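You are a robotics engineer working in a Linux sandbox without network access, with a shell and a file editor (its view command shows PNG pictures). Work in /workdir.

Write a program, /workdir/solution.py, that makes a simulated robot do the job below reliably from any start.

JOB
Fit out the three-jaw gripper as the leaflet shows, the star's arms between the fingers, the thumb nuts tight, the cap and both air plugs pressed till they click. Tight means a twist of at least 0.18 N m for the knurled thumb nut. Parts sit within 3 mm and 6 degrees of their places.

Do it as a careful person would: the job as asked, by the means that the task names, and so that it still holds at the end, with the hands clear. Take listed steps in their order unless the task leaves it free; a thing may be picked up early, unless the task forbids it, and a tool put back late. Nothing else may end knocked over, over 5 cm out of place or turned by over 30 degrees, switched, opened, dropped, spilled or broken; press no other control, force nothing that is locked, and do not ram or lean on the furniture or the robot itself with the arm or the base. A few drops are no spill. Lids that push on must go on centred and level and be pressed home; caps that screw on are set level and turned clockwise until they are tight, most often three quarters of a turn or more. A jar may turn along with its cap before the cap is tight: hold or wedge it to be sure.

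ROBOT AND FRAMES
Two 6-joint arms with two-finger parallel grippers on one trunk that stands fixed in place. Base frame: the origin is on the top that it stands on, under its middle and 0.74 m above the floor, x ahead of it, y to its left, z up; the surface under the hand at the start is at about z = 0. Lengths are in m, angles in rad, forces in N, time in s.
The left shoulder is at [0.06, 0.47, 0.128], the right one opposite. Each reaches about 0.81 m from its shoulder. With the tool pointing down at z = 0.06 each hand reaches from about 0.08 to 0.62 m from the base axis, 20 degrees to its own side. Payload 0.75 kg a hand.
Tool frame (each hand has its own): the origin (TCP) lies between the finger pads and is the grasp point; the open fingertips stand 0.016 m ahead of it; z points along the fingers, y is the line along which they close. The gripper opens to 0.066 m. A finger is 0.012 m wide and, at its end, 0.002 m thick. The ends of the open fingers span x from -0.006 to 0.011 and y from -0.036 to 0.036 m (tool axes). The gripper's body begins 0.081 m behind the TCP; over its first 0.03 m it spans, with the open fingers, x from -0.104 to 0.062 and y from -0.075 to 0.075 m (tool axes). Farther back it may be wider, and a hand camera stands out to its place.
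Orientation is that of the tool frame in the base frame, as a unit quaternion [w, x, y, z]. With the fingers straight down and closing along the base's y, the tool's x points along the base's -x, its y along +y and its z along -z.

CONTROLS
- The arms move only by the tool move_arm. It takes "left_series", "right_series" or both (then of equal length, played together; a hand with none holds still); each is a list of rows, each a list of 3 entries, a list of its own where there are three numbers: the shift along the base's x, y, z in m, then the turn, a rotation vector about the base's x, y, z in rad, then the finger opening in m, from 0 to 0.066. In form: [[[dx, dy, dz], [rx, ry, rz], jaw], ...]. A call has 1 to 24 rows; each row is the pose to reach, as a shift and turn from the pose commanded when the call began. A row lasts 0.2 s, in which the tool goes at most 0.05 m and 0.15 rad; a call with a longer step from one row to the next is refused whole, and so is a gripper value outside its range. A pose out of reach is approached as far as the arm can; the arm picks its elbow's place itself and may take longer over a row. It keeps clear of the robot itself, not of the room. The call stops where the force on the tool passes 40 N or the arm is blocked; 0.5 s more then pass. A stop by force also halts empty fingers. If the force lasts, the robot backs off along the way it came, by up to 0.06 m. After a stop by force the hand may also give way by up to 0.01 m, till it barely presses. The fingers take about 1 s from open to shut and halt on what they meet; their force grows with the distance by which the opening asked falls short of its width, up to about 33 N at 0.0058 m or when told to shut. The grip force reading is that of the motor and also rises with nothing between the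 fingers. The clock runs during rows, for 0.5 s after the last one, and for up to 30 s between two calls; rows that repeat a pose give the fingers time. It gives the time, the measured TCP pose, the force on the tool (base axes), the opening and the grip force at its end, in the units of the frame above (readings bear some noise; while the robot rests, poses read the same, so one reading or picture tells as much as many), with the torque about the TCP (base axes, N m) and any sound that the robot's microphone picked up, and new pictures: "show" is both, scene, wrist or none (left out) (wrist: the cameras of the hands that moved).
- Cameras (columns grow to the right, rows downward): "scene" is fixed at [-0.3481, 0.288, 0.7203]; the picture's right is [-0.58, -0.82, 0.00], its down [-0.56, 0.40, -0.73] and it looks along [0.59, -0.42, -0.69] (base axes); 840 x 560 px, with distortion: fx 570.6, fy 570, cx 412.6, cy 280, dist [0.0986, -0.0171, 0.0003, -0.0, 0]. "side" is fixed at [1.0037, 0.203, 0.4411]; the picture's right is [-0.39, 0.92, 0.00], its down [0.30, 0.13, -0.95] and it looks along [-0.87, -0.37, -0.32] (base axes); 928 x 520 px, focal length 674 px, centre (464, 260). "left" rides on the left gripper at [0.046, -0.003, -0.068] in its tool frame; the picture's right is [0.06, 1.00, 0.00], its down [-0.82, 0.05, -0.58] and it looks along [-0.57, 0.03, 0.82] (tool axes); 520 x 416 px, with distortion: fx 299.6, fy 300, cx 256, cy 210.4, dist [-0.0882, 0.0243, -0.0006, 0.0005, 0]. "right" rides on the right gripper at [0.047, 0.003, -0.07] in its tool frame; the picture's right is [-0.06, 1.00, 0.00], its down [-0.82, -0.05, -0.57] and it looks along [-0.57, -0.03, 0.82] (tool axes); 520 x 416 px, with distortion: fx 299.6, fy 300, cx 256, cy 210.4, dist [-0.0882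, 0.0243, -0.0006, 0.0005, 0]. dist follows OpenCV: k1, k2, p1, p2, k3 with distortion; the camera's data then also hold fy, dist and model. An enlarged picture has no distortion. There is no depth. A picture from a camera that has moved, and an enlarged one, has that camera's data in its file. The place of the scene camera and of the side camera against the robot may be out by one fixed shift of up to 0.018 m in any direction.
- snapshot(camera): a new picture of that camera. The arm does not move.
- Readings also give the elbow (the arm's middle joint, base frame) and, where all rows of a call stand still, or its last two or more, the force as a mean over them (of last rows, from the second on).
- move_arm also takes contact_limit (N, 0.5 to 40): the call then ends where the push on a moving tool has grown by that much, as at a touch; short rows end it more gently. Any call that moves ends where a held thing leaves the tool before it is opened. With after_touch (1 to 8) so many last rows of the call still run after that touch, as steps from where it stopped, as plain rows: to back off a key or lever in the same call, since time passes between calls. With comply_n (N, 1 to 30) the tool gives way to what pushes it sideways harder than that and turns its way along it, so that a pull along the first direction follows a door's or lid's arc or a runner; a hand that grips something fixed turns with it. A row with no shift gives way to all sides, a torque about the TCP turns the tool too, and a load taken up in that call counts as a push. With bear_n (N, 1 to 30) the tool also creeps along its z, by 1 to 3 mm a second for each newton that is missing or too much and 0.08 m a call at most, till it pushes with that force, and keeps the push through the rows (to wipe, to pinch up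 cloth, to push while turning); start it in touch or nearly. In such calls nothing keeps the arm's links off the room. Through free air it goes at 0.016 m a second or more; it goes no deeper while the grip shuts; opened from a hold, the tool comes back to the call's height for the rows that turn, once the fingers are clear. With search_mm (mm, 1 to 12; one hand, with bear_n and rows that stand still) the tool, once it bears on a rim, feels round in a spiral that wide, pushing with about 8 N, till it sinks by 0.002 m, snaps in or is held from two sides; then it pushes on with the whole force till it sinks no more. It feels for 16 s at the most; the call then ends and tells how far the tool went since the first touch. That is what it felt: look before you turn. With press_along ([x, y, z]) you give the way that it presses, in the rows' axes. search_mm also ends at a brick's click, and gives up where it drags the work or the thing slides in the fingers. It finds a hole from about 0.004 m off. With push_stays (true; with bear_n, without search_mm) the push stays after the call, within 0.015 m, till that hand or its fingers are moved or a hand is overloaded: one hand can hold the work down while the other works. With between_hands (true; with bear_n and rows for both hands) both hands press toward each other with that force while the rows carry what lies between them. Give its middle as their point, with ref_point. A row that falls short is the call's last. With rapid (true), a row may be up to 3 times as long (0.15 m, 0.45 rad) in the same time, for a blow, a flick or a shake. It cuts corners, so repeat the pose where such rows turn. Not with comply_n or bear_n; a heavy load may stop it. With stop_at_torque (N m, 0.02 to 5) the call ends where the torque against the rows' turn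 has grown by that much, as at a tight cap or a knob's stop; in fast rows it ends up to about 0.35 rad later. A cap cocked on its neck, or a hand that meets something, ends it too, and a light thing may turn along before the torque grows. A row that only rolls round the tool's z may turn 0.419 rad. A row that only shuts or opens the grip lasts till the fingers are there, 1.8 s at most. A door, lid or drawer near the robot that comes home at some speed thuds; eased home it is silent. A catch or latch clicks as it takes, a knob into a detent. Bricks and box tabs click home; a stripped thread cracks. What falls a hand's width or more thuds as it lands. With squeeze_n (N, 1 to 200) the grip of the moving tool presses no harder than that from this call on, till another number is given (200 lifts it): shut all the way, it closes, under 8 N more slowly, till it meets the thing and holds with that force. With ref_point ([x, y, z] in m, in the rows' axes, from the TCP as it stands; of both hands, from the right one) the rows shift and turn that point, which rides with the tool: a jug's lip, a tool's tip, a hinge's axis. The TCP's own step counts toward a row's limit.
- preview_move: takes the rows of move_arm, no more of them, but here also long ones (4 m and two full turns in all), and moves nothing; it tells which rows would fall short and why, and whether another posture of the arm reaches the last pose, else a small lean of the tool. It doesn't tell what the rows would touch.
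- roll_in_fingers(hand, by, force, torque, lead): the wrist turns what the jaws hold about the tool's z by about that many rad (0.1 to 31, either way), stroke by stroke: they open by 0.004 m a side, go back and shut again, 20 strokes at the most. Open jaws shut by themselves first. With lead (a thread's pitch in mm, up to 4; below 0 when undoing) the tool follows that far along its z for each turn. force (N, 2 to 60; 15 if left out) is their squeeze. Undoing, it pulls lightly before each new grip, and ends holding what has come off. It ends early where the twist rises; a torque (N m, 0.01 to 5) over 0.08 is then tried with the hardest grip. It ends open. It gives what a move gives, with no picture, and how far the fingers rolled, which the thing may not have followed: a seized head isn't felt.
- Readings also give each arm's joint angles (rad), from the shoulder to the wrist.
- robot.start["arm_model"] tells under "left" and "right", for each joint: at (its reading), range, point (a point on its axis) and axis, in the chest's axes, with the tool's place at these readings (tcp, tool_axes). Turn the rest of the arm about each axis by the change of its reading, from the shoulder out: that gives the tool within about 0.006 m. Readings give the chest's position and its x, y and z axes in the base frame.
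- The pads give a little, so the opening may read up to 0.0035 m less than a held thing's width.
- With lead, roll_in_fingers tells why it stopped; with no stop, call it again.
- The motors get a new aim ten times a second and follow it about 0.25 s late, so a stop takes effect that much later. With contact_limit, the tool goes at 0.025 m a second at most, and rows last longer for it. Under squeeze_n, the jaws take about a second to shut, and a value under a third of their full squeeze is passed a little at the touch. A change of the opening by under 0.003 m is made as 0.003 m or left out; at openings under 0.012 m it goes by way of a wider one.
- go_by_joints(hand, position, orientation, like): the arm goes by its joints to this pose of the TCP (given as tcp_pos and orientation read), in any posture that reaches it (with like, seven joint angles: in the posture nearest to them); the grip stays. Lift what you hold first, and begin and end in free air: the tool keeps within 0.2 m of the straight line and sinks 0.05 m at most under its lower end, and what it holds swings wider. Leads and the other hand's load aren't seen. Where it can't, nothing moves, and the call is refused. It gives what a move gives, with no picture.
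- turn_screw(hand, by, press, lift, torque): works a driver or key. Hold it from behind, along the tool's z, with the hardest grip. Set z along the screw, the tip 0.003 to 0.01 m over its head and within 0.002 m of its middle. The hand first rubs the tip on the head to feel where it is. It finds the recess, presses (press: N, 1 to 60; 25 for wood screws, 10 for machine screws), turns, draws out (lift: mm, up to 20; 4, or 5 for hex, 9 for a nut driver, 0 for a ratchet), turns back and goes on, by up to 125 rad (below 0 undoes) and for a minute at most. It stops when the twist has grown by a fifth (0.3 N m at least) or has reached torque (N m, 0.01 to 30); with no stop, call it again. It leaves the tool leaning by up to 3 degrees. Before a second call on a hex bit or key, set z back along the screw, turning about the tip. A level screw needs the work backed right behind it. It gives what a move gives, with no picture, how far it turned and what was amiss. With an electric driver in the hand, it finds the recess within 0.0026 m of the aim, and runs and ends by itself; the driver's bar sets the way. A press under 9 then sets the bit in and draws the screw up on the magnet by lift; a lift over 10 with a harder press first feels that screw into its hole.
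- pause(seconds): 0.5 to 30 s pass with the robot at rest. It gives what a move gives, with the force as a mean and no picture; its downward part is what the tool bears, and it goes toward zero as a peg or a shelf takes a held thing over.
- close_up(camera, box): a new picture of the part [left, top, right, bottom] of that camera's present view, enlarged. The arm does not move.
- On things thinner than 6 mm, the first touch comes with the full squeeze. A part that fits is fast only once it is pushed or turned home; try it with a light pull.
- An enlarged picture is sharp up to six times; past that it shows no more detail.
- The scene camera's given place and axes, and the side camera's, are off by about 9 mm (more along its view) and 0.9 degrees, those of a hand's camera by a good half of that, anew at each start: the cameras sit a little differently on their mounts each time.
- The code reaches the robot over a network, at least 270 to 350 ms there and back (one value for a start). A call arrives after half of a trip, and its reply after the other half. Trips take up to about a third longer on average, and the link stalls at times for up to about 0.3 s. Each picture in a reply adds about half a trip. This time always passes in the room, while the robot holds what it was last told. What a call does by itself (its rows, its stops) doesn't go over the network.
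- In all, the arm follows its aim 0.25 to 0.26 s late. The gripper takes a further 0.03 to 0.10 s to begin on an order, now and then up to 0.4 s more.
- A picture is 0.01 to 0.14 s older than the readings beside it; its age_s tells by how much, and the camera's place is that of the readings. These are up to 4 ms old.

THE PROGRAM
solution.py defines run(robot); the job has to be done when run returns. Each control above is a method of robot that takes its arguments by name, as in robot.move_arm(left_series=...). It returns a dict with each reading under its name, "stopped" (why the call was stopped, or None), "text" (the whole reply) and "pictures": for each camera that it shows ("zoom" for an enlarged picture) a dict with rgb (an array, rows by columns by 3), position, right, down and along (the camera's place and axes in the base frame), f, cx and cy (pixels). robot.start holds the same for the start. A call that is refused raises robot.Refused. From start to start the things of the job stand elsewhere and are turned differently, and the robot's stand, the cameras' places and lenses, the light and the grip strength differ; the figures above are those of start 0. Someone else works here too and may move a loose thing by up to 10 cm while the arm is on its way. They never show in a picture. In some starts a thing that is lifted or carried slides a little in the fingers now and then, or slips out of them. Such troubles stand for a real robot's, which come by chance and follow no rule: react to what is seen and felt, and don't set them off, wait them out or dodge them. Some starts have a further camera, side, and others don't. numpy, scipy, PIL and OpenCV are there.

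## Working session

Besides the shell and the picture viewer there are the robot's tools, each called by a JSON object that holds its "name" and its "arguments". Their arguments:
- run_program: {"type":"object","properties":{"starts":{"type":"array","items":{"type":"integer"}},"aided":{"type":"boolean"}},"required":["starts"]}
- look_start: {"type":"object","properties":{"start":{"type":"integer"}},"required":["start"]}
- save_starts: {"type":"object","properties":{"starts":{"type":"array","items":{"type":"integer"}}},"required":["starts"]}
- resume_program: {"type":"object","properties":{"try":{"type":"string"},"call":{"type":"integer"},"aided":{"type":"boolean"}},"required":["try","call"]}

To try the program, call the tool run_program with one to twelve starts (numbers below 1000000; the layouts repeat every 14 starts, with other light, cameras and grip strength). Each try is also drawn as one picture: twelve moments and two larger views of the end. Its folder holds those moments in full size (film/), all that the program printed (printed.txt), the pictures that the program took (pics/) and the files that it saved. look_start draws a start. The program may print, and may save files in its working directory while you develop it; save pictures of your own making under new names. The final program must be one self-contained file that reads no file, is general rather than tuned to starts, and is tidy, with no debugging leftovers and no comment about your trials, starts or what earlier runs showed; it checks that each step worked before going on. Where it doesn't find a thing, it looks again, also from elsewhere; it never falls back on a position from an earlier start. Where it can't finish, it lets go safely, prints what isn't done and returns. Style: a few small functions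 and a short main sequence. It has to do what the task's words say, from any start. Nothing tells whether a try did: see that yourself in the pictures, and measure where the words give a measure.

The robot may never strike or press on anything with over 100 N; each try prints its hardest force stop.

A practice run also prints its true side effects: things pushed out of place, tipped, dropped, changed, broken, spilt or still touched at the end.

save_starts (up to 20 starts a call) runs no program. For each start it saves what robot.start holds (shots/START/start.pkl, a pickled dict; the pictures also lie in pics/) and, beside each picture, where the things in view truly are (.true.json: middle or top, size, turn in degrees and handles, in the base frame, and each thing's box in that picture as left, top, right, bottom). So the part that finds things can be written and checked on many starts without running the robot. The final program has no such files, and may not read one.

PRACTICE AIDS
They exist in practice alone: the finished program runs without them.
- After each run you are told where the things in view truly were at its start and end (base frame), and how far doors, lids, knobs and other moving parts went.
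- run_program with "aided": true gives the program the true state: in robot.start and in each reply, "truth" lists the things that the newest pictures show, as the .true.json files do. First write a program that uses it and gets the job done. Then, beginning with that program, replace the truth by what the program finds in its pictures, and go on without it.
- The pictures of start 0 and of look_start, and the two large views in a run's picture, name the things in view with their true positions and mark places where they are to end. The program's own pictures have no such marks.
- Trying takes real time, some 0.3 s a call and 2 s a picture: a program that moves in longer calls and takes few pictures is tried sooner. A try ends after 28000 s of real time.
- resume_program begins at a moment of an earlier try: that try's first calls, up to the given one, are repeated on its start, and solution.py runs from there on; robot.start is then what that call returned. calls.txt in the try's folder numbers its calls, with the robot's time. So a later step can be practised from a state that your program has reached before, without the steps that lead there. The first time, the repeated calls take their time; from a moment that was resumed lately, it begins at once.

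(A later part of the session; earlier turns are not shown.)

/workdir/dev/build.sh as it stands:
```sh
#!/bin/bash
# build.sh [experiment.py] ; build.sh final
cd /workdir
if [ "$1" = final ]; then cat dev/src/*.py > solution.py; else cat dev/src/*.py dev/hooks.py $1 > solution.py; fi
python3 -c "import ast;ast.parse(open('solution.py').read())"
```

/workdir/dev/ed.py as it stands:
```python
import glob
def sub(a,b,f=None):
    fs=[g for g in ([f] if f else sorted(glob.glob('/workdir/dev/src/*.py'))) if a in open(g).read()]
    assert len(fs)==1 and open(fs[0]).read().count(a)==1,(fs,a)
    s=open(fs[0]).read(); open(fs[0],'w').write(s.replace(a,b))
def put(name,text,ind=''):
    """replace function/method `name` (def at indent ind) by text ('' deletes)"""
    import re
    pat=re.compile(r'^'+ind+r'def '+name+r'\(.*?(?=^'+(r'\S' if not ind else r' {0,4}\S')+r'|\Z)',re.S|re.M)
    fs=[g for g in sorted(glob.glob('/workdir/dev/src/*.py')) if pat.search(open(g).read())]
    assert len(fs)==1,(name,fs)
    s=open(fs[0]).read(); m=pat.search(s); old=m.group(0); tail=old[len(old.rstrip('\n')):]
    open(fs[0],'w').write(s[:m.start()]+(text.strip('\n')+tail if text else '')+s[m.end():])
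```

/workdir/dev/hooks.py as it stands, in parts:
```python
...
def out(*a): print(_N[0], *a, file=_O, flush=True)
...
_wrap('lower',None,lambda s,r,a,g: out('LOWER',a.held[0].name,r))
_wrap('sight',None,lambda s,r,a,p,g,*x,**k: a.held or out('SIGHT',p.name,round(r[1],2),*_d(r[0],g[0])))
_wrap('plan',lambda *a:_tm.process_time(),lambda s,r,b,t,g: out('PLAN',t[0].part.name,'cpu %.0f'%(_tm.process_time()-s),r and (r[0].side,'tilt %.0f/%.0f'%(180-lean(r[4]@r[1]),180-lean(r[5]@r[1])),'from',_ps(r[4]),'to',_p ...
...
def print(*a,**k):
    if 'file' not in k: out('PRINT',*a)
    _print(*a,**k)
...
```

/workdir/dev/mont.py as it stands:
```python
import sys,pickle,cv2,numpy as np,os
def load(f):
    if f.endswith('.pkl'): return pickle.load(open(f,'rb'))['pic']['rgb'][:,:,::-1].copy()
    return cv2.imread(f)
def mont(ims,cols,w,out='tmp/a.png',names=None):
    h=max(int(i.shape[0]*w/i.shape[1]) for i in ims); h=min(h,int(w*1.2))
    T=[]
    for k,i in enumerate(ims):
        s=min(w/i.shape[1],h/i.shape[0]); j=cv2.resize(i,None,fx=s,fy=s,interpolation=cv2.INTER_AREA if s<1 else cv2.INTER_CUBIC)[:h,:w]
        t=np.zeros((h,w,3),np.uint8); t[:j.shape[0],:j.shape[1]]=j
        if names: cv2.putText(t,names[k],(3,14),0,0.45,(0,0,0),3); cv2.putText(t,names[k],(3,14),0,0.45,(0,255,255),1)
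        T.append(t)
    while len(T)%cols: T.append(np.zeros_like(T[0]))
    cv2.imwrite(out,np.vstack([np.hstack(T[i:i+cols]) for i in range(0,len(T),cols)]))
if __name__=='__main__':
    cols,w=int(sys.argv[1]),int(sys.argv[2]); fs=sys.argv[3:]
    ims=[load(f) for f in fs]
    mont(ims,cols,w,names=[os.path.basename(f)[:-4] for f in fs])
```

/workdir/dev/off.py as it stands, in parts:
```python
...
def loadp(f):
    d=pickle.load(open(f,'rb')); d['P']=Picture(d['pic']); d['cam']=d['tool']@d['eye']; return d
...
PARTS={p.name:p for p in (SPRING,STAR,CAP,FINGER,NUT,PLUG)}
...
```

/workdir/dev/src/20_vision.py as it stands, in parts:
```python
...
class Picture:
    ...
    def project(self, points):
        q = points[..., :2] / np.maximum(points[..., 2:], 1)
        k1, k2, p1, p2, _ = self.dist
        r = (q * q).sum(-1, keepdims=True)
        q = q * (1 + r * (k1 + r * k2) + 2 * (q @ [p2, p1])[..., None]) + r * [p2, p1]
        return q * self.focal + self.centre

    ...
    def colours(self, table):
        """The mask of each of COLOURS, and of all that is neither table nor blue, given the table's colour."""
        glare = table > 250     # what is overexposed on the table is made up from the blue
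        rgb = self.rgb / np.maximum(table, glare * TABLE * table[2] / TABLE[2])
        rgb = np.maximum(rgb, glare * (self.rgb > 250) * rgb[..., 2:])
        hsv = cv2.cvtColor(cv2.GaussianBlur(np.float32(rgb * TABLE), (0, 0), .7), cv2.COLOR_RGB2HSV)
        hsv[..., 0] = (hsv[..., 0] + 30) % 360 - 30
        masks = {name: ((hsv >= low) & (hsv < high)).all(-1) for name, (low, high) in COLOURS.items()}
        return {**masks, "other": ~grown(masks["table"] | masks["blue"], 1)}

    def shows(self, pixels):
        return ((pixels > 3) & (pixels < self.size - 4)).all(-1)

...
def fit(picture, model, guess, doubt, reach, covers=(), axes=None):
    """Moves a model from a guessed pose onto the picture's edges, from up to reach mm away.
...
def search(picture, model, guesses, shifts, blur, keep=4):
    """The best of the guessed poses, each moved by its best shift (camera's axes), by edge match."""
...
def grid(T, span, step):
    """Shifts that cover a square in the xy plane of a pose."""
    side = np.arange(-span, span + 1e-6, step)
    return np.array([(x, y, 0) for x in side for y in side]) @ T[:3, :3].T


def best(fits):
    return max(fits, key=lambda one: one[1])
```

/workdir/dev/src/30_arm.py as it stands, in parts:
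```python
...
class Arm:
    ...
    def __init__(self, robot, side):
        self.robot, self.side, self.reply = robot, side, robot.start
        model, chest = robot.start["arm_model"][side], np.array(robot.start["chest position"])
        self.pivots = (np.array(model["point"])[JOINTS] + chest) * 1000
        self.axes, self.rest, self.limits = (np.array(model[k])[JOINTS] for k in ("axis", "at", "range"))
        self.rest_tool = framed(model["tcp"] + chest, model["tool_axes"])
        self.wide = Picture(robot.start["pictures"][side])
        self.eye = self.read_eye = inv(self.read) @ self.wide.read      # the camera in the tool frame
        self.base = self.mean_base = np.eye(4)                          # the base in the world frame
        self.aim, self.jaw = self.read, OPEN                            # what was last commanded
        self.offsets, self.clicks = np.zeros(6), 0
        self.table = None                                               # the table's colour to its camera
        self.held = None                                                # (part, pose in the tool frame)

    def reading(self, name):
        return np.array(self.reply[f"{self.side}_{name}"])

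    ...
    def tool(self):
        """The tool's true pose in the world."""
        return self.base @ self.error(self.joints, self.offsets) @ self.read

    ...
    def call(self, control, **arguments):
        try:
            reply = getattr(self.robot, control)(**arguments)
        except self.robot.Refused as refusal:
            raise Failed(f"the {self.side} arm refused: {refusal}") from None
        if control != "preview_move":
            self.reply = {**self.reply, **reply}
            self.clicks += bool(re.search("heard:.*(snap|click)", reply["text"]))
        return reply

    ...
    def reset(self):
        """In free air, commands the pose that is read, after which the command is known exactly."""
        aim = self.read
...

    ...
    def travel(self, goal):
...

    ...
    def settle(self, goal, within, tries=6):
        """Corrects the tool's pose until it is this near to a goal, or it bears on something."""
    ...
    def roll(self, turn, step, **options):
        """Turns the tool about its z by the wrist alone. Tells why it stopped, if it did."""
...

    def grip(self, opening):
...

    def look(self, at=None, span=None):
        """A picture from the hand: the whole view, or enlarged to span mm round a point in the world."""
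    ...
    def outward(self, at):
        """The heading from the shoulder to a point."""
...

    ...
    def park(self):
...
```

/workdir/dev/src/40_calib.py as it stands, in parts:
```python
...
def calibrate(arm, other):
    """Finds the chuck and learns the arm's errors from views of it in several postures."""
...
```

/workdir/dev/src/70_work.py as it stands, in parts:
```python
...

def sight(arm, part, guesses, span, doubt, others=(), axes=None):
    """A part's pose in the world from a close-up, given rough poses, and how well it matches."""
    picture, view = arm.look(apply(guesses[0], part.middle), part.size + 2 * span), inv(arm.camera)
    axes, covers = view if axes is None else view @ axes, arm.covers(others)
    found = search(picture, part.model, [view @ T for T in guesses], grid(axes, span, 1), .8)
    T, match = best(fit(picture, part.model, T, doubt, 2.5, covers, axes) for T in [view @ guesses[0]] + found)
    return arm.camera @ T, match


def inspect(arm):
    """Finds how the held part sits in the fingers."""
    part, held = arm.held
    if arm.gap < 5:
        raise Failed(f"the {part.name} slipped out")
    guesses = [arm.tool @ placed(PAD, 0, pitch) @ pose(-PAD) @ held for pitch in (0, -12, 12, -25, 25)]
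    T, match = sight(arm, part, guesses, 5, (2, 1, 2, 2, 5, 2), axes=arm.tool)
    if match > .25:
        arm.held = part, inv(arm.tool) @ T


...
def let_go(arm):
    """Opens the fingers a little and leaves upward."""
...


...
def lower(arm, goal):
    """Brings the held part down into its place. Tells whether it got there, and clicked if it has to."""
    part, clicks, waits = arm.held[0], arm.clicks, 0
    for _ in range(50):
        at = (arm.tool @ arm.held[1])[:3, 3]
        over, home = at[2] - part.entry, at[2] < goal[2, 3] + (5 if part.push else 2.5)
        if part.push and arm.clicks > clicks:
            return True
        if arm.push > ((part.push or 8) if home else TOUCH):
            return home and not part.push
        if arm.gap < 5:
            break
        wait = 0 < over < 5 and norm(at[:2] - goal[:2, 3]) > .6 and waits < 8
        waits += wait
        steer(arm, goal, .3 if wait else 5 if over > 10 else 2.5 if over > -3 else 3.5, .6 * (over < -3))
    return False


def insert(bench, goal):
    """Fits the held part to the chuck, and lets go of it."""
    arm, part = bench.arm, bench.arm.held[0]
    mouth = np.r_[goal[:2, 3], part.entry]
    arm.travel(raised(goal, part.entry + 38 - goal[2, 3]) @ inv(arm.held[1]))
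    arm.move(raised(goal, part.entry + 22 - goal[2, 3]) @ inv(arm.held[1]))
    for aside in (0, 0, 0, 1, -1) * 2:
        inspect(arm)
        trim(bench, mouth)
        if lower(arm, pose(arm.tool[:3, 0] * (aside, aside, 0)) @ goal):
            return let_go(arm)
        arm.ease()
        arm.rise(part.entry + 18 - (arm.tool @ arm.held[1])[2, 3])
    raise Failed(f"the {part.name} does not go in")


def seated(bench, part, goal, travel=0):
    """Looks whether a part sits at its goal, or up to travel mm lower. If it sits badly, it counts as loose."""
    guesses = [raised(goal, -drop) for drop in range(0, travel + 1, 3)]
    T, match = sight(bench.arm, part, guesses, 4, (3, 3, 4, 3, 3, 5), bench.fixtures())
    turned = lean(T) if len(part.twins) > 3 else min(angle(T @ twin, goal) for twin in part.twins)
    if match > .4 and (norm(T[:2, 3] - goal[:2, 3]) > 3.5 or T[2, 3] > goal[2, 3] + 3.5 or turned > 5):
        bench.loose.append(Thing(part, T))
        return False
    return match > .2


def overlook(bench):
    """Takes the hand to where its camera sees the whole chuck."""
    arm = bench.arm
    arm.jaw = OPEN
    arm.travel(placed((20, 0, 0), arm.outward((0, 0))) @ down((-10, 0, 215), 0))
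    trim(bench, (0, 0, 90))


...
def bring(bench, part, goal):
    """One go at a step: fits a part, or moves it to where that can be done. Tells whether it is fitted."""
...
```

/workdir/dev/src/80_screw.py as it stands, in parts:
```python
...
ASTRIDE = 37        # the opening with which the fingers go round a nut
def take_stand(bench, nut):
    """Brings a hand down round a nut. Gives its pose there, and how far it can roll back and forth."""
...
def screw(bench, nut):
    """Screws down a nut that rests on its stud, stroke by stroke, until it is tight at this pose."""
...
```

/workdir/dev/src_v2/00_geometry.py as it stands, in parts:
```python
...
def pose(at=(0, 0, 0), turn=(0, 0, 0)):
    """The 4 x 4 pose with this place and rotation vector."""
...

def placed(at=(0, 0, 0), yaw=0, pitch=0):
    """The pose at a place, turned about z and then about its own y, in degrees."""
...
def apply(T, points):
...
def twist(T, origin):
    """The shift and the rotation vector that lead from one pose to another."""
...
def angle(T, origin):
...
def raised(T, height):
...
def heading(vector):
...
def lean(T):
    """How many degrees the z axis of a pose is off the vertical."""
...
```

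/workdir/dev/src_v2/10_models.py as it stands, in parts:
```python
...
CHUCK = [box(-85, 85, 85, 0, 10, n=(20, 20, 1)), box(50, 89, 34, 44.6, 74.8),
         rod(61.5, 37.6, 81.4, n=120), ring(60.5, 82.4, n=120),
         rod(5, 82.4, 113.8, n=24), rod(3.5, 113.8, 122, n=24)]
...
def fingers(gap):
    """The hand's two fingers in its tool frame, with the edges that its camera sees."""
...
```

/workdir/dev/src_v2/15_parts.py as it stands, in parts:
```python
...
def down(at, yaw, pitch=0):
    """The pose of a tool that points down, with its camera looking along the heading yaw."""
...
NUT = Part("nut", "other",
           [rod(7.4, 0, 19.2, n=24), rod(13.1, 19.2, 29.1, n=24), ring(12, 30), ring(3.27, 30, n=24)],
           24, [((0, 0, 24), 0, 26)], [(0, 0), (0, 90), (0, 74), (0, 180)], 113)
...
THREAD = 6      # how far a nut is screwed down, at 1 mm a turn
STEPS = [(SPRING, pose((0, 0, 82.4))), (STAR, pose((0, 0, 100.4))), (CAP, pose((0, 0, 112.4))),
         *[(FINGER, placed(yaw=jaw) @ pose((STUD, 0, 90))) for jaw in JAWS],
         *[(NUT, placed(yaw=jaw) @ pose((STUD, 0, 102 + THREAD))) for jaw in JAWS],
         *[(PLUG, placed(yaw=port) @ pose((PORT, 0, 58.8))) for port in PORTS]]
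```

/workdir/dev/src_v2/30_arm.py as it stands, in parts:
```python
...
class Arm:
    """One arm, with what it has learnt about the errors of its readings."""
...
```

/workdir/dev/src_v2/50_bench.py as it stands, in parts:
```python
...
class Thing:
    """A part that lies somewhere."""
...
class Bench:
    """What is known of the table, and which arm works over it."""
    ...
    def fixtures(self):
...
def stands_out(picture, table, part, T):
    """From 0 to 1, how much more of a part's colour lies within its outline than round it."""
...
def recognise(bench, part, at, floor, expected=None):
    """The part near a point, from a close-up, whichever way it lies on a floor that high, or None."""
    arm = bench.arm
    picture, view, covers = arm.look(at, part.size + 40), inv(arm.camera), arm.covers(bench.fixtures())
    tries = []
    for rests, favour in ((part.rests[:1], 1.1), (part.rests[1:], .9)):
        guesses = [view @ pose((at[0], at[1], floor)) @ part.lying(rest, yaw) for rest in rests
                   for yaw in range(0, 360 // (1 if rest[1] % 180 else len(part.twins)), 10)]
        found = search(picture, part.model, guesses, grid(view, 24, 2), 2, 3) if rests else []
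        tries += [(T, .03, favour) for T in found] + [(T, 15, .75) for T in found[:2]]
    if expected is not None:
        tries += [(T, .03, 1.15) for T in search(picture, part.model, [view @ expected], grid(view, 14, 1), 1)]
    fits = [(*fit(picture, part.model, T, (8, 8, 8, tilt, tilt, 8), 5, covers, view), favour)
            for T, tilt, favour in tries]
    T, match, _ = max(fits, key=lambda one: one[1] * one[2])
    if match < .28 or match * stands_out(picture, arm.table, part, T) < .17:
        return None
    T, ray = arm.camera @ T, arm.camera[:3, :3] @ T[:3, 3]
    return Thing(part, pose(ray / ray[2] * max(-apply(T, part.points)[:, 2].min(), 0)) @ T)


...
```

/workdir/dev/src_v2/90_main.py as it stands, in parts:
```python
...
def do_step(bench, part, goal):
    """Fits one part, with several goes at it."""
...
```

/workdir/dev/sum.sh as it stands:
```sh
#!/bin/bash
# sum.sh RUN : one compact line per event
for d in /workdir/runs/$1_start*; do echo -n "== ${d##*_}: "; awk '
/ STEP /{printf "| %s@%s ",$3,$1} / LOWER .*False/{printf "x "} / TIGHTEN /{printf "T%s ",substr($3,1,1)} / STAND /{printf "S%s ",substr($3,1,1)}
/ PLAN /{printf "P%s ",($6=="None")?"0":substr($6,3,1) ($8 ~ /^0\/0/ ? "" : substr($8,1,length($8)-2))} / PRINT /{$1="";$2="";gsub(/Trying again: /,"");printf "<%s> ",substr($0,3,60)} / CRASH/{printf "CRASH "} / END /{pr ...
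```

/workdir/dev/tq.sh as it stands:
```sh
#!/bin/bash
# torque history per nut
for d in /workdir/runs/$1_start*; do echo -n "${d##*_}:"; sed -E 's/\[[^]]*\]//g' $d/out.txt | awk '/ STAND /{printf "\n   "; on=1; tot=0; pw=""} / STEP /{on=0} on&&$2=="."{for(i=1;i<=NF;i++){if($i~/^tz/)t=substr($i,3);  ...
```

View /workdir/tmp/a.png

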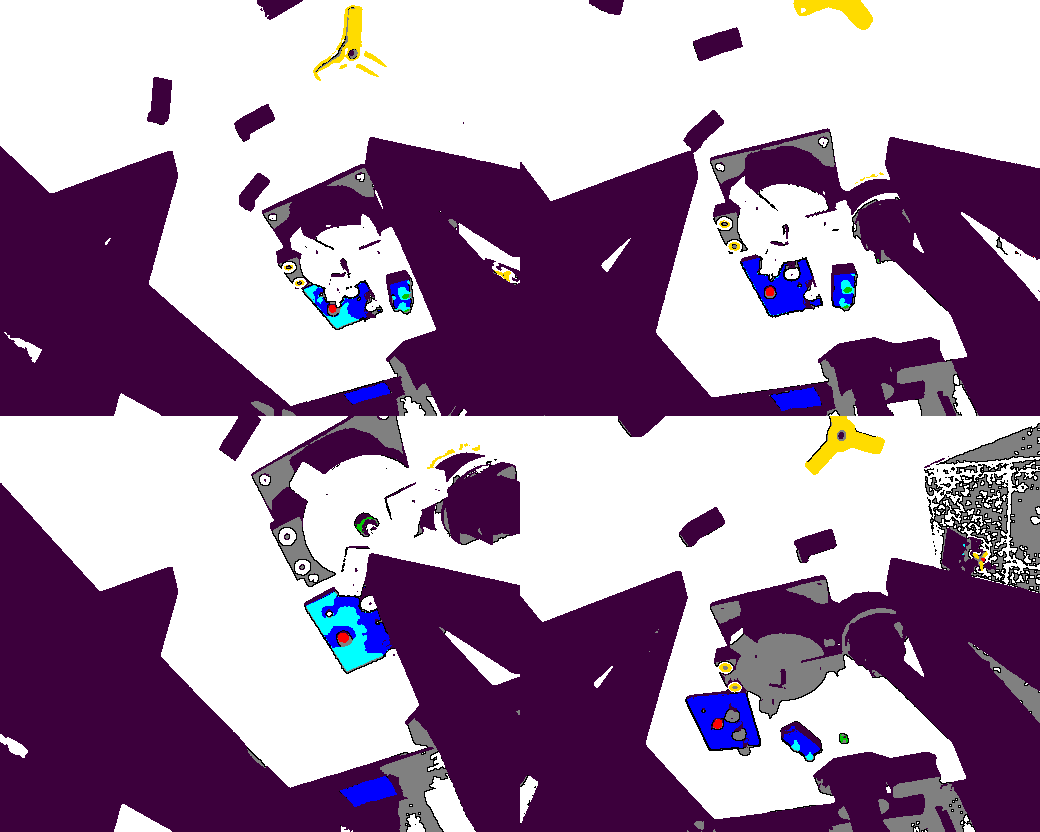

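```bash
cd /workdir/dev; python3 - <<'E'
from ed import *
sub('''        rgb = np.maximum(rgb, glare * (self.rgb > 250) * rgb[..., 2:])
''','''        rgb = np.maximum(rgb, glare * (self.rgb > 250).cumprod(-1) * rgb[..., 2:])
''')
E
cat > t32.py <<'E'
from off import *
import collections
res=collections.defaultdict(list)
def test(d,part,goal,fitted,base,travel=0):
    P=d['P']; view=inv(d['cam']); covers=[(fingers(round(d['gap']-1)),inv(d['eye']))]+[(m,view@T) for m,T in [(CHUCK,np.eye(4))]+[(PARTS[n].model,T) for n,T in fitted]]
    guesses=[raised(goal,-k) for k in range(0,travel+1,3)]
    found=search(P,part.model,[view@T for T in guesses],grid(view,4,1),.8)
    T,m=best(fit(P,part.model,T,(3,3,4,3,3,5),2.5,covers,view) for T in [view@guesses[0]]+found)
    return round(m,2),round(stands_out(P,d['table'],part,T),2)
for R in sorted(glob.glob('/workdir/runs/017_start*'))[::2]:
    for l in open(R+'/out.txt'):
        if ' SIGHT ' not in l: continue
        n=int(l.split()[0]); d=loadp(R+'/p%04d.pkl'%n); f=d['bench']['fitted']; k=len(f); part,goal=STEPS[k]
        res[part.name,'there'].append(test(d,part,goal,f,0,6*(part is NUT)))
        f=f+[(part.name,goal)]
        for p,g in STEPS[k+1:]:
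            if p is NUT and sum(n=='finger' for n,_ in f)<3 and not any(n=='finger' and norm(T[:2,3]-g[:2,3])<1 for n,T in f): continue
            u=d['P'].project(apply(inv(d['cam'])@g,p.points))
            if d['P'].shows(u).mean()>.7: res[p.name,'absent'].append(test(d,p,g,f,0,6*(p is NUT)))
    for f in sorted(glob.glob(R+'/p00[12]*.pkl'))[1:6:2]:
        d=loadp(f)
        if d['P'].focal[0]>310: continue
        d['table']=np.percentile(d['P'].rgb.reshape(-1,3),80,axis=0)
        for p,g in STEPS[:4]+STEPS[9:10]: res[p.name,'absent wide'].append(test(d,p,g,[],0))
for k,v in sorted(res.items()):
    v=np.array(v); print(k,len(v),'match',np.percentile(v[:,0],[0,10,50,90,100]),'tint',np.percentile(v[:,1],[0,10,50,90,100]),'prod',np.percentile(v.prod(1),[0,50,100]))
E
python3 t32.py
```

```text
('cap', 'absent') 16 match [0.04 0.08 0.16 0.26 0.27] tint [0. 0. 0. 0. 0.] prod [0. 0. 0.]
('cap', 'absent wide') 18 match [0.04 0.05 0.1  0.19 0.28] tint [0. 0. 0. 0. 0.] prod [0. 0. 0.]
('cap', 'there') 5 match [0.56 0.62 0.74 0.78 0.78] tint [0.88 0.89 0.9  0.92 0.92] prod [0.5  0.65 0.71]
('finger', 'absent') 35 match [0.02 0.1  0.17 0.28 0.31] tint [-0.51 -0.36 -0.14  0.06  0.1 ] prod [-0.08 -0.02  0.03]
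('finger', 'absent wide') 18 match [0.01 0.06 0.13 0.22 0.3 ] tint [-0.3  -0.28 -0.05  0.03  0.09] prod [-0.07 -0.    0.01]
('finger', 'there') 15 match [0.31 0.57 0.71 0.75 0.76] tint [-0.43  0.34  0.48  0.75  0.82] prod [-0.13  0.32  0.58]
('nut', 'absent') 15 match [0.06 0.06 0.11 0.16 0.16] tint [-0.11 -0.03  0.01  0.16  0.22] prod [-0.02  0.    0.03]
('nut', 'there') 35 match [0.56 0.59 0.66 0.75 0.78] tint [-0.1  -0.04  0.31  0.58  0.65] prod [-0.07  0.22  0.42]
('plug', 'absent') 30 match [0.   0.   0.25 0.29 0.31] tint [0. 0. 0. 0. 0.] prod [0. 0. 0.]
('plug', 'absent wide') 18 match [0.   0.07 0.22 0.31 0.33] tint [0. 0. 0. 0. 0.] prod [0. 0. 0.]
('plug', 'there') 8 match [0.51 0.55 0.59 0.63 0.64] tint [0.54 0.65 0.76 0.82 0.88] prod [0.28 0.46 0.49]
('spring', 'absent wide') 18 match [0.01 0.02 0.09 0.16 0.19] tint [0. 0. 0. 0. 0.] prod [0. 0. 0.]
('spring', 'there') 6 match [0.31 0.35 0.49 0.65 0.67] tint [0.35 0.44 0.58 0.68 0.69] prod [0.11 0.31 0.4 ]
('star', 'absent wide') 18 match [0.03 0.04 0.06 0.11 0.12] tint [-0.05 -0.04 -0.01  0.    0.02] prod [-0. -0.  0.]
('star', 'there') 12 match [0.06 0.07 0.08 0.66 0.69] tint [-0.01  0.    0.    0.57  0.83] prod [-0.    0.    0.57]
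```

```bash
cd /workdir/dev; python3 - <<'E'
from ed import *
sub('''self.offsets, self.clicks = np.zeros(6), 0''','''self.offsets, self.clicked = np.zeros(6), False''')
sub('''self.clicks += bool(''','''self.clicked |= bool(''')
put('sight','''
def sight(arm, part, guesses, span, doubt, others=(), axes=None):
    """A part's pose in the world from a close-up and rough poses, and whether it is plain to see."""
    picture, view = arm.look(apply(guesses[0], part.middle), part.size + 2 * span), inv(arm.camera)
    axes, covers = view if axes is None else view @ axes, arm.covers(others)
    found = search(picture, part.model, [view @ T for T in guesses], grid(axes, span, 1), .8)
    T, match = best(fit(picture, part.model, T, doubt, 2.5, covers, axes)
                    for T in [view @ guesses[0]] + found)
    return arm.camera @ T, match > .42 or match > .2 and stands_out(picture, arm.table, part, T) > .25
''')
sub('''    T, match = sight(arm, part, guesses, 5, (2, 1, 2, 2, 5, 2), axes=arm.tool)
    if match > .25:''','''    T, plain = sight(arm, part, guesses, 5, (2, 1, 2, 2, 5, 2), axes=arm.tool)
    if plain:''')
put('seated','''
def seated(bench, part, goal, travel=0):
    """Looks whether a part sits at its goal, or up to travel mm lower. Sitting badly, it is loose."""
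    guesses = [raised(goal, -drop) for drop in range(0, travel + 1, 3)]
    T, plain = sight(bench.arm, part, guesses, 4, (3, 3, 4, 3, 3, 5), bench.fixtures())
    turned = lean(T) if len(part.twins) > 3 else min(angle(T @ twin, goal) for twin in part.twins)
    home = bench.arm.clicked if part.push else T[2, 3] < goal[2, 3] + 3.5
    well = home and norm(T[:2, 3] - goal[:2, 3]) < 3.5 and turned < 5
    if plain and not well:
        bench.loose.append(Thing(part, T))
    return plain and well
''')
sub('''    part, clicks, waits = arm.held[0], arm.clicks, 0''','''    part, waits = arm.held[0], 0''')
sub('''arm.clicks > clicks''','''arm.clicked''')
sub('''    mouth = np.r_[goal[:2, 3], part.entry]
''','''    mouth, arm.clicked = np.r_[goal[:2, 3], part.entry], False
''')
sub('''    if match < .28 or match * stands_out(picture, arm.table, part, T) < .17:
        return None''','''    sure = expected is not None and match > .5
    if not sure and (match < .28 or match * stands_out(picture, arm.table, part, T) < .17):
        return None''')
sub('''    arm.travel(placed((20, 0, 0), arm.outward((0, 0))) @ down((-10, 0, 215), 0))
''','''    arm.travel(placed((20, 0, 0), arm.outward((0, 0))) @ down((-10, 0, 215), 0))
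    arm.reset()
''')
E
grep -h inspect ../runs/01[67]_start*/out.txt | awk '{print $3}' | sort -n | awk '{a[NR]=$1}END{print NR,a[1],a[2],a[3],a[int(NR*.05)],a[int(NR*.1)],a[int(NR*.25)],a[int(NR*.5)]}'
for d in ../runs/017_start*; do awk '/ STEP /{p=$3} / inspect /&&$3<.43{printf "%s:%s ",p,$3}' $d/out.txt; echo; done
```

```text
430 0.3 0.3 0.31 0.39 0.42 0.5 0.59
spring:0.42 cap:0.41 nut:0.42 plug:0.38 plug:0.4 plug:0.32 plug:0.35 
spring:0.4 spring:0.42 plug:0.37 plug:0.42 plug:0.31 plug:0.39 

plug:0.33 plug:0.4 plug:0.41 

spring:0.32 spring:0.36 plug:0.31 plug:0.4 
spring:0.33 spring:0.41 plug:0.31 plug:0.4 
spring:0.42 plug:0.42 plug:0.37 
spring:0.39 
spring:0.4 spring:0.38 star:0.41 plug:0.31 plug:0.38 
plug:0.41 
plug:0.3 plug:0.41 plug:0.36 plug:0.41 plug:0.4 
```

```bash
cd /workdir/dev; python3 - <<'E'
from ed import *
sub('''    """A part's pose in the world from a close-up and rough poses, and whether it is plain to see."""''','''    """A part's pose in the world from a close-up and rough poses, with its match in edges and colour."""''')
sub('''match > .42 or match > .2 and stands_out(picture, arm.table, part, T) > .25''','''match, stands_out(picture, arm.table, part, T)''')
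sub('''    T, plain = sight(arm, part, guesses, 5, (2, 1, 2, 2, 5, 2), axes=arm.tool)
    if plain:''','''    T, match, _ = sight(arm, part, guesses, 5, (2, 1, 2, 2, 5, 2), axes=arm.tool)
    if match > .25:''')
put('seated','''
def seated(bench, part, goal, travel=0):
    """Looks whether a part sits at its goal, or up to travel mm lower. Sitting badly, it is loose."""
    guesses = [raised(goal, -drop) for drop in range(0, travel + 1, 3)]
    T, match, colour = sight(bench.arm, part, guesses, 4, (3, 3, 4, 3, 3, 5), bench.fixtures())
    there = match > .42 or match > .2 and colour > .25
    turned = lean(T) if len(part.twins) > 3 else min(angle(T @ twin, goal) for twin in part.twins)
    askew = match > .4 and (norm(T[:2, 3] - goal[:2, 3]) > 3.5 or T[2, 3] > goal[2, 3] + 3.5 or turned > 5)
    if there and (not bench.arm.clicked if part.push else askew):
        bench.loose.append(Thing(part, T))
        return False
    return there
''')
E
sed -i "s/round(r\[1\],2),\*_d(r\[0\],g\[0\])/round(r[1],2),round(r[2],2),*_d(r[0],g[0])/" hooks.py
cat > e31.py <<'E'

def experiment(robot):
    left, right = arms = Arm(robot, "left"), Arm(robot, "right")
    right.park(); calibrate(left, None); left.park(); calibrate(right, left)
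    b = Bench(arms)
    do_step(b,*STEPS[3]); part,goal=STEPS[6]
    def yaw(a,snap=False):
        if snap: a.call('snapshot',camera='scene') if 0 else a.look()
        t=a.reply.get('truth') or []
        t=t.get('things',t) if isinstance(t,dict) else t
        return [(n['centre'][2],n.get('yaw')) for n in t if 'nut' in n['name'] and n['centre'][2]>.1]
    tz=lambda a: float(a.reading('wrist_torque')[2])
    while not bring(b,part,goal): pass
    out('Y start',yaw(b.arm,1))
    g0=Arm.grip
    def g(self,o):
        g0(self,o)
        if o: out('Y',yaw(self,1),'w %.0f'%np.degrees(self.wrist))
    Arm.grip=g
    nut=raised(goal,-THREAD); screw(b,nut); Arm.grip=g0
    tool,(back,forth)=take_stand(b,nut); a=b.arm
    out('Y0',yaw(a,1),a.reading('grasp_force'))
    turn=min((np.radians(k*180+60-heading(-tool[:3,0]))*s for k in range(-2,3) for s in(-1,)),key=abs)
    a.roll(turn,.4); T0=tool@pose(turn=(0,0,turn)); out('heading',heading(a.tool[:3,0]))
    def steps(n,d):
        r=[]
        for _ in range(n): a.roll(d,1); r.append(tz(a))
        return np.array(r)
    for dz,dx in ((0,0),(0,-3.5),(0,0),(7,0),(7,-3.5),(7,0)):
        a.roll(twist(T0,a.tool)[5]*-1,.4)
        T=T0@pose((dx,0,dz)); a.settle(T,.8,8); a.grip(0); miss=(inv(T0)@a.tool)[:3,3]; gf=a.reading('grasp_force')
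        r=steps(6,.035); gap=a.gap; a.grip(ASTRIDE)
        out('TRIAL',dz,dx,miss.round(1),'gap %.1f'%gap,gf,r,yaw(a,1))
    a.settle(a.tool@pose((0,0,0)),1); a.grip(0)
    for k in range(12):
        a.roll(-.05,1); out('UNDO %.2f'%tz(a),'w %.1f'%np.degrees(a.wrist),yaw(a,1))
    a.grip(ASTRIDE); a.grip(0)
    for k in range(22):
        a.roll(.035,1); out('DO %.2f'%tz(a),'w %.1f'%np.degrees(a.wrist),yaw(a,1))
    let_go(a)
E
./build.sh dev/e31.py
```

```text
(no output)
```

{"name": "run_program", "arguments": {"starts": [33,41,30,35], "aided": true}}

```text
start 33: the program ran to its end; ended at 665 s after 421 calls; force stops 0; side effects: none; picture: runs/020_start33/film.png
truly, at the start (base frame, m): green spring middle [0.016, 0.219, 0.009], turned 91.0 degrees; pusher star middle [0.1, -0.196, 0.006], turned 135.0 degrees; gripper finger middle [0.208, -0.084, 0.015], turned 159.0 degrees; gripper finger middle [0.288, -0.175, 0.015], turned 152.0 degrees; gripper finger middle [0.257, -0.293, 0.015], turned -74.0 degrees; red cap middle [0.353, 0.181, 0.019], turned -147.0 degrees; knurled thumb nut middle [0.335, 0.104, 0.027], turned -147.0 degrees; knurled thumb nut middle [0.306, 0.15, 0.027], turned -147.0 degrees; knurled thumb nut middle [0.276, 0.196, 0.027], turned -147.0 degrees; blue air plug middle [0.132, 0.28, 0.027], turned 145.0 degrees; blue air plug middle [0.161, 0.32, 0.027], turned 145.0 degrees; parts board middle [0.329, 0.165, 0.01], turned 123.0 degrees; plug holder middle [0.146, 0.3, 0.013], turned 55.0 degrees
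truly, at the end (base frame, m): green spring middle [0.016, 0.219, 0.009], turned 91.0 degrees; pusher star middle [0.1, -0.196, 0.006], turned 135.0 degrees; gripper finger middle [0.208, -0.084, 0.015], turned 159.0 degrees; gripper finger middle [0.289, -0.179, 0.015], turned 149.0 degrees; gripper finger middle [0.213, 0.088, 0.106], turned 60.0 degrees; red cap middle [0.352, 0.181, 0.019], turned -147.0 degrees; knurled thumb nut middle [0.335, 0.104, 0.027], turned -147.0 degrees; knurled thumb nut middle [0.22, 0.1, 0.118], turned 127.0 degrees; knurled thumb nut middle [0.275, 0.197, 0.027], turned -147.0 degrees; blue air plug middle [0.132, 0.28, 0.027], turned 145.0 degrees; blue air plug middle [0.161, 0.32, 0.027], turned 145.0 degrees; parts board middle [0.329, 0.166, 0.01], turned 123.0 degrees; plug holder middle [0.146, 0.3, 0.013], turned 55.0 degrees; leaflet middle [-0.159, -0.078, 0.133], turned 89.0 degrees
Trying again: the right arm stopped in row 7 (right hand): the held thing left the tool; the commanded pose is now the measured one.

start 41: the program ran to its end; ended at 627 s after 400 calls; force stops 0; side effects: none; picture: runs/020_start41/film.png
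truly, at the start (base frame, m): green spring middle [0.254, 0.206, 0.009], turned 92.0 degrees; pusher star middle [0.157, -0.19, 0.006], turned 140.0 degrees; gripper finger middle [0.287, -0.145, 0.015], turned 57.0 degrees; gripper finger middle [0.265, -0.213, 0.015], turned 175.0 degrees; gripper finger middle [0.283, -0.269, 0.015], turned -167.0 degrees; red cap middle [0.201, 0.22, 0.019], turned -97.0 degrees; knurled thumb nut middle [0.124, 0.153, 0.027], turned 177.0 degrees; knurled thumb nut middle [0.126, 0.208, 0.027], turned 177.0 degrees; knurled thumb nut middle [0.148, 0.263, 0.027], turned 141.0 degrees; blue air plug middle [0.007, 0.155, 0.027], turned 170.0 degrees; blue air plug middle [0.016, 0.204, 0.027], turned 170.0 degrees; parts board middle [0.154, 0.207, 0.01], turned 87.0 degrees; plug holder middle [0.011, 0.18, 0.013], turned 80.0 degrees
truly, at the end (base frame, m): green spring middle [0.254, 0.206, 0.009], turned 92.0 degrees; pusher star middle [0.157, -0.19, 0.006], turned 140.0 degrees; gripper finger middle [0.163, 0.038, 0.106], turned 60.0 degrees; gripper finger middle [0.265, -0.213, 0.015], turned 175.0 degrees; gripper finger middle [0.283, -0.269, 0.015], turned -167.0 degrees; red cap middle [0.201, 0.221, 0.019], turned -97.0 degrees; knurled thumb nut middle [0.17, 0.05, 0.118], turned 78.0 degrees; knurled thumb nut middle [0.126, 0.208, 0.027], turned 177.0 degrees; knurled thumb nut middle [0.148, 0.263, 0.027], turned 141.0 degrees; blue air plug middle [0.007, 0.155, 0.027], turned 170.0 degrees; blue air plug middle [0.016, 0.204, 0.027], turned 170.0 degrees; parts board middle [0.154, 0.207, 0.01], turned 87.0 degrees; plug holder middle [0.011, 0.18, 0.013], turned 80.0 degrees; leaflet middle [-0.187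, 0.109, 0.133], turned 83.0 degrees

start 30: the program ran to its end; ended at 615 s after 400 calls; force stops 0; side effects: none; picture: runs/020_start30/film.png
truly, at the start (base frame, m): green spring middle [0.116, -0.118, 0.009], turned 45.0 degrees; pusher star middle [0.059, -0.266, 0.006], turned 95.0 degrees; gripper finger middle [0.221, -0.188, 0.015], turned -163.0 degrees; gripper finger middle [0.29, -0.123, 0.015], turned -175.0 degrees; gripper finger middle [0.231, -0.317, 0.015], turned 172.0 degrees; red cap middle [0.217, 0.206, 0.019], turned 59.0 degrees; knurled thumb nut middle [0.148, 0.161, 0.027], turned 155.0 degrees; knurled thumb nut middle [0.172, 0.211, 0.027], turned 155.0 degrees; knurled thumb nut middle [0.195, 0.26, 0.027], turned 155.0 degrees; blue air plug middle [0.019, 0.179, 0.027], turned 171.0 degrees; blue air plug middle [0.027, 0.229, 0.027], turned 171.0 degrees; parts board middle [0.197, 0.199, 0.01], turned 65.0 degrees; plug holder middle [0.023, 0.204, 0.013], turned 81.0 degrees
truly, at the end (base frame, m): green spring middle [0.116, -0.118, 0.009], turned 45.0 degrees; pusher star middle [0.059, -0.266, 0.006], turned 95.0 degrees; gripper finger middle [0.221, -0.188, 0.015], turned -163.0 degrees; gripper finger middle [0.163, 0.038, 0.106], turned 60.0 degrees; gripper finger middle [0.231, -0.317, 0.015], turned 172.0 degrees; red cap middle [0.217, 0.206, 0.019], turned 59.0 degrees; knurled thumb nut middle [0.17, 0.05, 0.118], turned 100.0 degrees; knurled thumb nut middle [0.172, 0.211, 0.027], turned 155.0 degrees; knurled thumb nut middle [0.195, 0.26, 0.027], turned 155.0 degrees; blue air plug middle [0.019, 0.179, 0.027], turned 171.0 degrees; blue air plug middle [0.027,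 0.229, 0.027], turned 171.0 degrees; parts board middle [0.197, 0.199, 0.01], turned 64.0 degrees; plug holder middle [0.023, 0.204, 0.013], turned 81.0 degrees; leaflet middle [-0.185, 0.027, 0.133], turned 86.0 degrees

start 35: the program ran to its end; ended at 599 s after 392 calls; force stops 0; side effects: none; picture: runs/020_start35/film.png
truly, at the start (base frame, m): green spring middle [0.341, 0.294, 0.009], turned 7.0 degrees; pusher star middle [0.011, -0.196, 0.006], turned 101.0 degrees; gripper finger middle [0.188, -0.199, 0.015], turned 180.0 degrees; gripper finger middle [0.19, -0.156, 0.015], turned -177.0 degrees; gripper finger middle [0.284, -0.316, 0.015], turned -160.0 degrees; red cap middle [0.317, 0.206, 0.019], turned -170.0 degrees; knurled thumb nut middle [0.272, 0.142, 0.027], turned -170.0 degrees; knurled thumb nut middle [0.265, 0.185, 0.027], turned 53.0 degrees; knurled thumb nut middle [0.252, 0.25, 0.027], turned -170.0 degrees; blue air plug middle [0.145, 0.157, 0.027], turned -170.0 degrees; blue air plug middle [0.136, 0.206, 0.027], turned -170.0 degrees; parts board middle [0.29, 0.201, 0.01], turned 100.0 degrees; plug holder middle [0.141, 0.181, 0.013], turned 100.0 degrees
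truly, at the end (base frame, m): green spring middle [0.341, 0.294, 0.009], turned 7.0 degrees; pusher star middle [0.011, -0.196, 0.006], turned 101.0 degrees; gripper finger middle [0.163, 0.038, 0.106], turned 60.0 degrees; gripper finger middle [0.19, -0.156, 0.015], turned -177.0 degrees; gripper finger middle [0.284, -0.316, 0.015], turned -160.0 degrees; red cap middle [0.317, 0.206, 0.019], turned -170.0 degrees; knurled thumb nut middle [0.272, 0.142, 0.027], turned -170.0 degrees; knurled thumb nut middle [0.265, 0.185, 0.027], turned 53.0 degrees; knurled thumb nut middle [0.17, 0.05, 0.118], turned 104.0 degrees; blue air plug middle [0.145, 0.157, 0.027], turned -170.0 degrees; blue air plug middle [0.136, 0.206, 0.027], turned -170.0 degrees; plug holder middle [0.141, 0.181, 0.013], turned 100.0 degrees; parts board middle [0.29, 0.201, 0.01], turned 100.0 degrees; leaflet middle [-0.199, 0.022, 0.133], turned 82.0 degrees
```

```bash
cd /workdir; dev/sum.sh 020; for s in 33 41 30 35; do echo "== $s"; f=runs/020_start$s/out.txt; grep -E "^[0-9]+ Y|TRIAL|heading" $f | sed -E 's/^[0-9]+ //' | tr '\n' ';' | sed 's/;TRIAL/\nTRIAL/g; s/ \+/ /g'; echo; grep -E "UNDO| DO " $f | sed -E 's/^[0-9]+ //; s/\[\(0\.[0-9]+, //; s/\)\]//; s/\.0$//; s/UNDO /U/; s/DO //; s/ w / /' | tr '\n' '|'; echo; done; dev/tq.sh 020 | cut -c1-200 | grep -E "^start|S@"
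```

```text
== start30: | finger@36 Pr10/10 Pl Sl TT Sl END 400 758
== start33: | finger@33 Pr10/10 <the right arm stopped in row 7 (right hand): the held thing > Pr10/10 Pl Sl TT Sl END 421 833
== start35: | finger@34 Pr Pl Sl TT Sl END 392 752
== start41: | finger@35 Pr10/10 Pl Sl TT Sl END 400 766
== 33
Y start [(0.124, 172.0)];Y [(0.123, -104.0)] w 149;Y [(0.123, -19.0)] w 148;Y [(0.122, 68.0)] w 149;Y [(0.121, 156.0)] w 148;Y [(0.12, -113.0)] w 148;Y [(0.119, -24.0)] w 148;Y [(0.119, 65.0)] w 148;Y [(0.118, 156.0)] w 148;Y [(0.118, 140.0)] w -102;Y [(0.118, 134.0)] w -119;Y0 [(0.118, 134.0)] 0.2;heading 60.09259908023102
TRIAL 0 0 [0.4 0.4 2.2] gap 24.4 33.5 [0.22 0.32 0.39 0.43 0.37 0.47] [(0.118, 130.0)]
TRIAL 0 -3.5 [-3.7 0.5 1.8] gap 24.4 32.9 [0.09 0.14 0.23 0.34 0.39 0.49] [(0.118, 128.0)]
TRIAL 0 0 [0.7 0.6 0.7] gap 24.4 32.7 [0.12 0.16 0.2 0.24 0.32 0.39] [(0.118, 128.0)]
TRIAL 7 0 [1.1 0.4 7.8] gap 22.8 33.1 [0.09 0.07 0.08 0.21 0.35 0.38] [(0.118, 127.0)]
TRIAL 7 -3.5 [-3.9 -0.1 9.6] gap 22.1 32.8 [0.1 0.06 0.15 0.18 0.29 0.38] [(0.118, 127.0)]
TRIAL 7 0 [0.3 0.2 8.1] gap 23.1 32.8 [0.15 0.08 0.06 0.14 0.31 0.42] [(0.118, 126.0)];
U-0.13 63.0 126|U-0.31 61.0 127|U-0.39 58.0 127|U-0.39 55.3 130|U-0.36 52.3 133|U-0.29 49.1 136|U-0.30 46.1 139|U-0.23 43.1 142|U-0.15 39.7 145|U-0.13 37.2 148|U-0.10 33.8 151|U-0.10 30.8 154|0.08 32.2 153|0.08 34.1 152|0.16 35.8 150|0.13 38.3 148|0.18 39.6 147|0.16 41.8 146|0.21 43.6 144|0.23 45.6 142|0.20 47.4 140|0.31 49.4 139|0.33 51.5 137|0.36 53.3 136|0.35 55.2 134|0.45 56.7 133|0.43 59.0 131|0.42 60.8 130|0.45 62.7 130|0.42 65.1 129|0.40 67.4 129|0.39 68.8 128|0.37 71.2 128|0.38 73.6 127|
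== 41
Y start [(0.124, 167.0)];Y [(0.123, -121.0)] w 152;Y [(0.123, -45.0)] w 152;Y [(0.122, 29.0)] w 152;Y [(0.121, 103.0)] w 152;Y [(0.12, 178.0)] w 152;Y [(0.119, -108.0)] w 152;Y [(0.119, -33.0)] w 152;Y [(0.118, 87.0)] w 122;Y [(0.118, 86.0)] w -127;Y0 [(0.118, 86.0)] 0.1;heading 60.66661257219793
TRIAL 0 0 [-0.1 0.8 2.6] gap 24.8 31.1 [0.32 0.29 0.26 0.26 0.25 0.22] [(0.118, 85.0)]
TRIAL 0 -3.5 [-3.1 0.8 0.6] gap 24.8 31.3 [0.28 0.33 0.28 0.31 0.25 0.22] [(0.118, 83.0)]
TRIAL 0 0 [0.4 1. 1.8] gap 24.8 30.5 [0.4 0.36 0.31 0.32 0.27 0.24] [(0.118, 81.0)]
TRIAL 7 0 [0. 0.8 6. ] gap 24.8 31.1 [0.37 0.38 0.36 0.37 0.32 0.29] [(0.118, 80.0)]
TRIAL 7 -3.5 [-4.7 0.9 8. ] gap 23.4 31.4 [0.33 0.38 0.33 0.35 0.35 0.31] [(0.118, 78.0)]
TRIAL 7 0 [-0.5 0.9 7.6] gap 23.8 31.3 [0.37 0.47 0.42 0.37 0.37 0.36] [(0.118, 76.0)];
U-0.24 55.0 76|U-0.19 51.9 77|U-0.15 48.8 77|U-0.18 45.8 77|U-0.27 43.3 77|U-0.36 40.9 78|U-0.39 38.5 78|U-0.44 35.4 81|U-0.40 32.5 83|U-0.31 29.3 86|U-0.27 26.4 89|U-0.19 23.4 92|0.12 23.4 93|0.16 25.2 92|0.22 26.7 92|0.26 29.0 91|0.28 30.8 89|0.32 32.5 88|0.35 34.7 86|0.38 36.5 85|0.39 38.2 84|0.46 40.3 83|0.47 42.1 82|0.40 44.3 81|0.38 46.5 80|0.36 48.3 80|0.31 50.3 79|0.29 52.9 79|0.32 54.9 79|0.27 57.1 78|0.22 59.3 78|0.20 61.0 78|0.19 63.6 78|0.15 65.4 78|
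== 30
Y start [(0.124, 144.0)];Y [(0.123, -143.0)] w 154;Y [(0.122, -62.0)] w 154;Y [(0.122, 15.0)] w 154;Y [(0.121, 90.0)] w 154;Y [(0.12, 165.0)] w 154;Y [(0.119, -121.0)] w 154;Y [(0.119, -45.0)] w 154;Y [(0.118, 102.0)] w 79;Y [(0.118, 101.0)] w -127;Y0 [(0.118, 101.0)] 0.1;heading 60.64949064193009
TRIAL 0 0 [-0.2 0.3 0. ] gap 24.5 32.7 [0.19 0.2 0.32 0.48 0.5 0.57] [(0.118, 99.0)]
TRIAL 0 -3.5 [-3.6 0.3 0.5] gap 24.5 33.2 [0.02 0.18 0.23 0.33 0.35 0.44] [(0.118, 98.0)]
TRIAL 0 0 [0.1 0.5 0.4] gap 24.5 32.8 [0.17 0.08 0.17 0.29 0.35 0.43] [(0.118, 97.0)]
TRIAL 7 0 [1.1 0.6 9.1] gap 22.6 32.5 [0.17 0.1 0.14 0.16 0.35 0.42] [(0.118, 97.0)]
TRIAL 7 -3.5 [-3.8 0.5 8.5] gap 22.6 33.1 [0.14 0.08 0.1 0.16 0.32 0.4 ] [(0.118, 97.0)]
TRIAL 7 0 [0.7 0.4 8.6] gap 22.8 33.1 [0.19 0.16 0.14 0.19 0.28 0.41] [(0.118, 96.0)];
U-0.23 57.1 96|U-0.37 54.8 97|U-0.51 52.4 97|U-0.44 49.5 100|U-0.45 46.4 103|U-0.38 43.4 106|U-0.31 40.4 109|U-0.27 36.7 112|U-0.18 34.4 115|U-0.14 30.8 118|U-0.16 28.2 121|U-0.14 25.0 124|0.12 25.5 124|0.17 27.6 122|0.15 30.0 120|0.18 31.6 119|0.17 33.5 118|0.23 35.5 116|0.25 37.4 114|0.22 39.4 113|0.34 41.1 111|0.32 43.0 109|0.36 45.1 108|0.46 46.8 106|0.37 48.8 105|0.41 50.8 104|0.39 52.8 103|0.34 55.0 102|0.44 56.8 102|0.40 58.6 101|0.32 61.1 101|0.42 62.9 100|0.24 65.3 100|0.19 67.6 100|
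== 35
Y start [(0.124, 151.0)];Y [(0.123, -135.0)] w 153;Y [(0.122, -61.0)] w 153;Y [(0.122, 13.0)] w 153;Y [(0.121, 87.0)] w 153;Y [(0.12, 164.0)] w 153;Y [(0.119, -122.0)] w 153;Y [(0.118, -47.0)] w 153;Y [(0.118, 112.0)] w 72;Y [(0.118, 111.0)] w -131;Y0 [(0.118, 111.0)] 0.0;heading 60.777279378746115
TRIAL 0 0 [0.6 0.6 1.9] gap 25.0 30.8 [0.34 0.34 0.31 0.27 0.22 0.22] [(0.118, 110.0)]
TRIAL 0 -3.5 [-4.1 0.7 0.7] gap 25.0 31.3 [0.36 0.35 0.31 0.3 0.27 0.28] [(0.118, 108.0)]
TRIAL 0 0 [0.3 0.5 0.1] gap 25.0 30.8 [0.4 0.46 0.39 0.33 0.32 0.3 ] [(0.118, 107.0)]
TRIAL 7 0 [0.4 0.5 7.5] gap 23.2 31.0 [0.34 0.38 0.36 0.32 0.3 0.28] [(0.118, 105.0)]
TRIAL 7 -3.5 [-3.9 0.4 9.5] gap 22.8 30.4 [0.27 0.4 0.37 0.41 0.38 0.33] [(0.118, 104.0)]
TRIAL 7 0 [0.7 0.4 6.5] gap 24.6 31.4 [0.18 0.35 0.4 0.48 0.41 0.39] [(0.118, 103.0)];
U-0.14 55.9 103|U-0.06 52.7 103|U-0.11 49.9 103|U-0.28 47.8 103|U-0.34 45.5 103|U-0.45 42.8 104|U-0.39 39.8 104|U-0.37 37.0 105|U-0.33 33.9 105|U-0.34 31.0 106|U-0.14 27.2 106|U-0.19 24.5 107|0.36 24.2 106|0.30 26.0 106|0.33 28.4 106|0.26 30.2 106|0.15 32.7 106|0.20 34.3 106|0.22 36.5 106|0.29 38.2 105|0.36 40.2 105|0.33 41.9 105|0.41 43.9 105|0.39 45.9 104|-0.04 48.7 104|0.29 50.3 104|0.14 53.0 104|0.19 54.5 104|0.04 57.5 104|0.09 59.1 104|0.17 60.7 104|0.26 62.4 104|0.19 64.9 104|0.26 66.5 104|
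start30:
    S@3.8 0.21 0.26 0.39 T;
start33:
    S@3.8 0.25 0.33 0.36 0.39 T;
start35:
    S@3.8 0.39 T;
start41:
    S@3.7 0.35 0.26 0.29 0.24 T;
```

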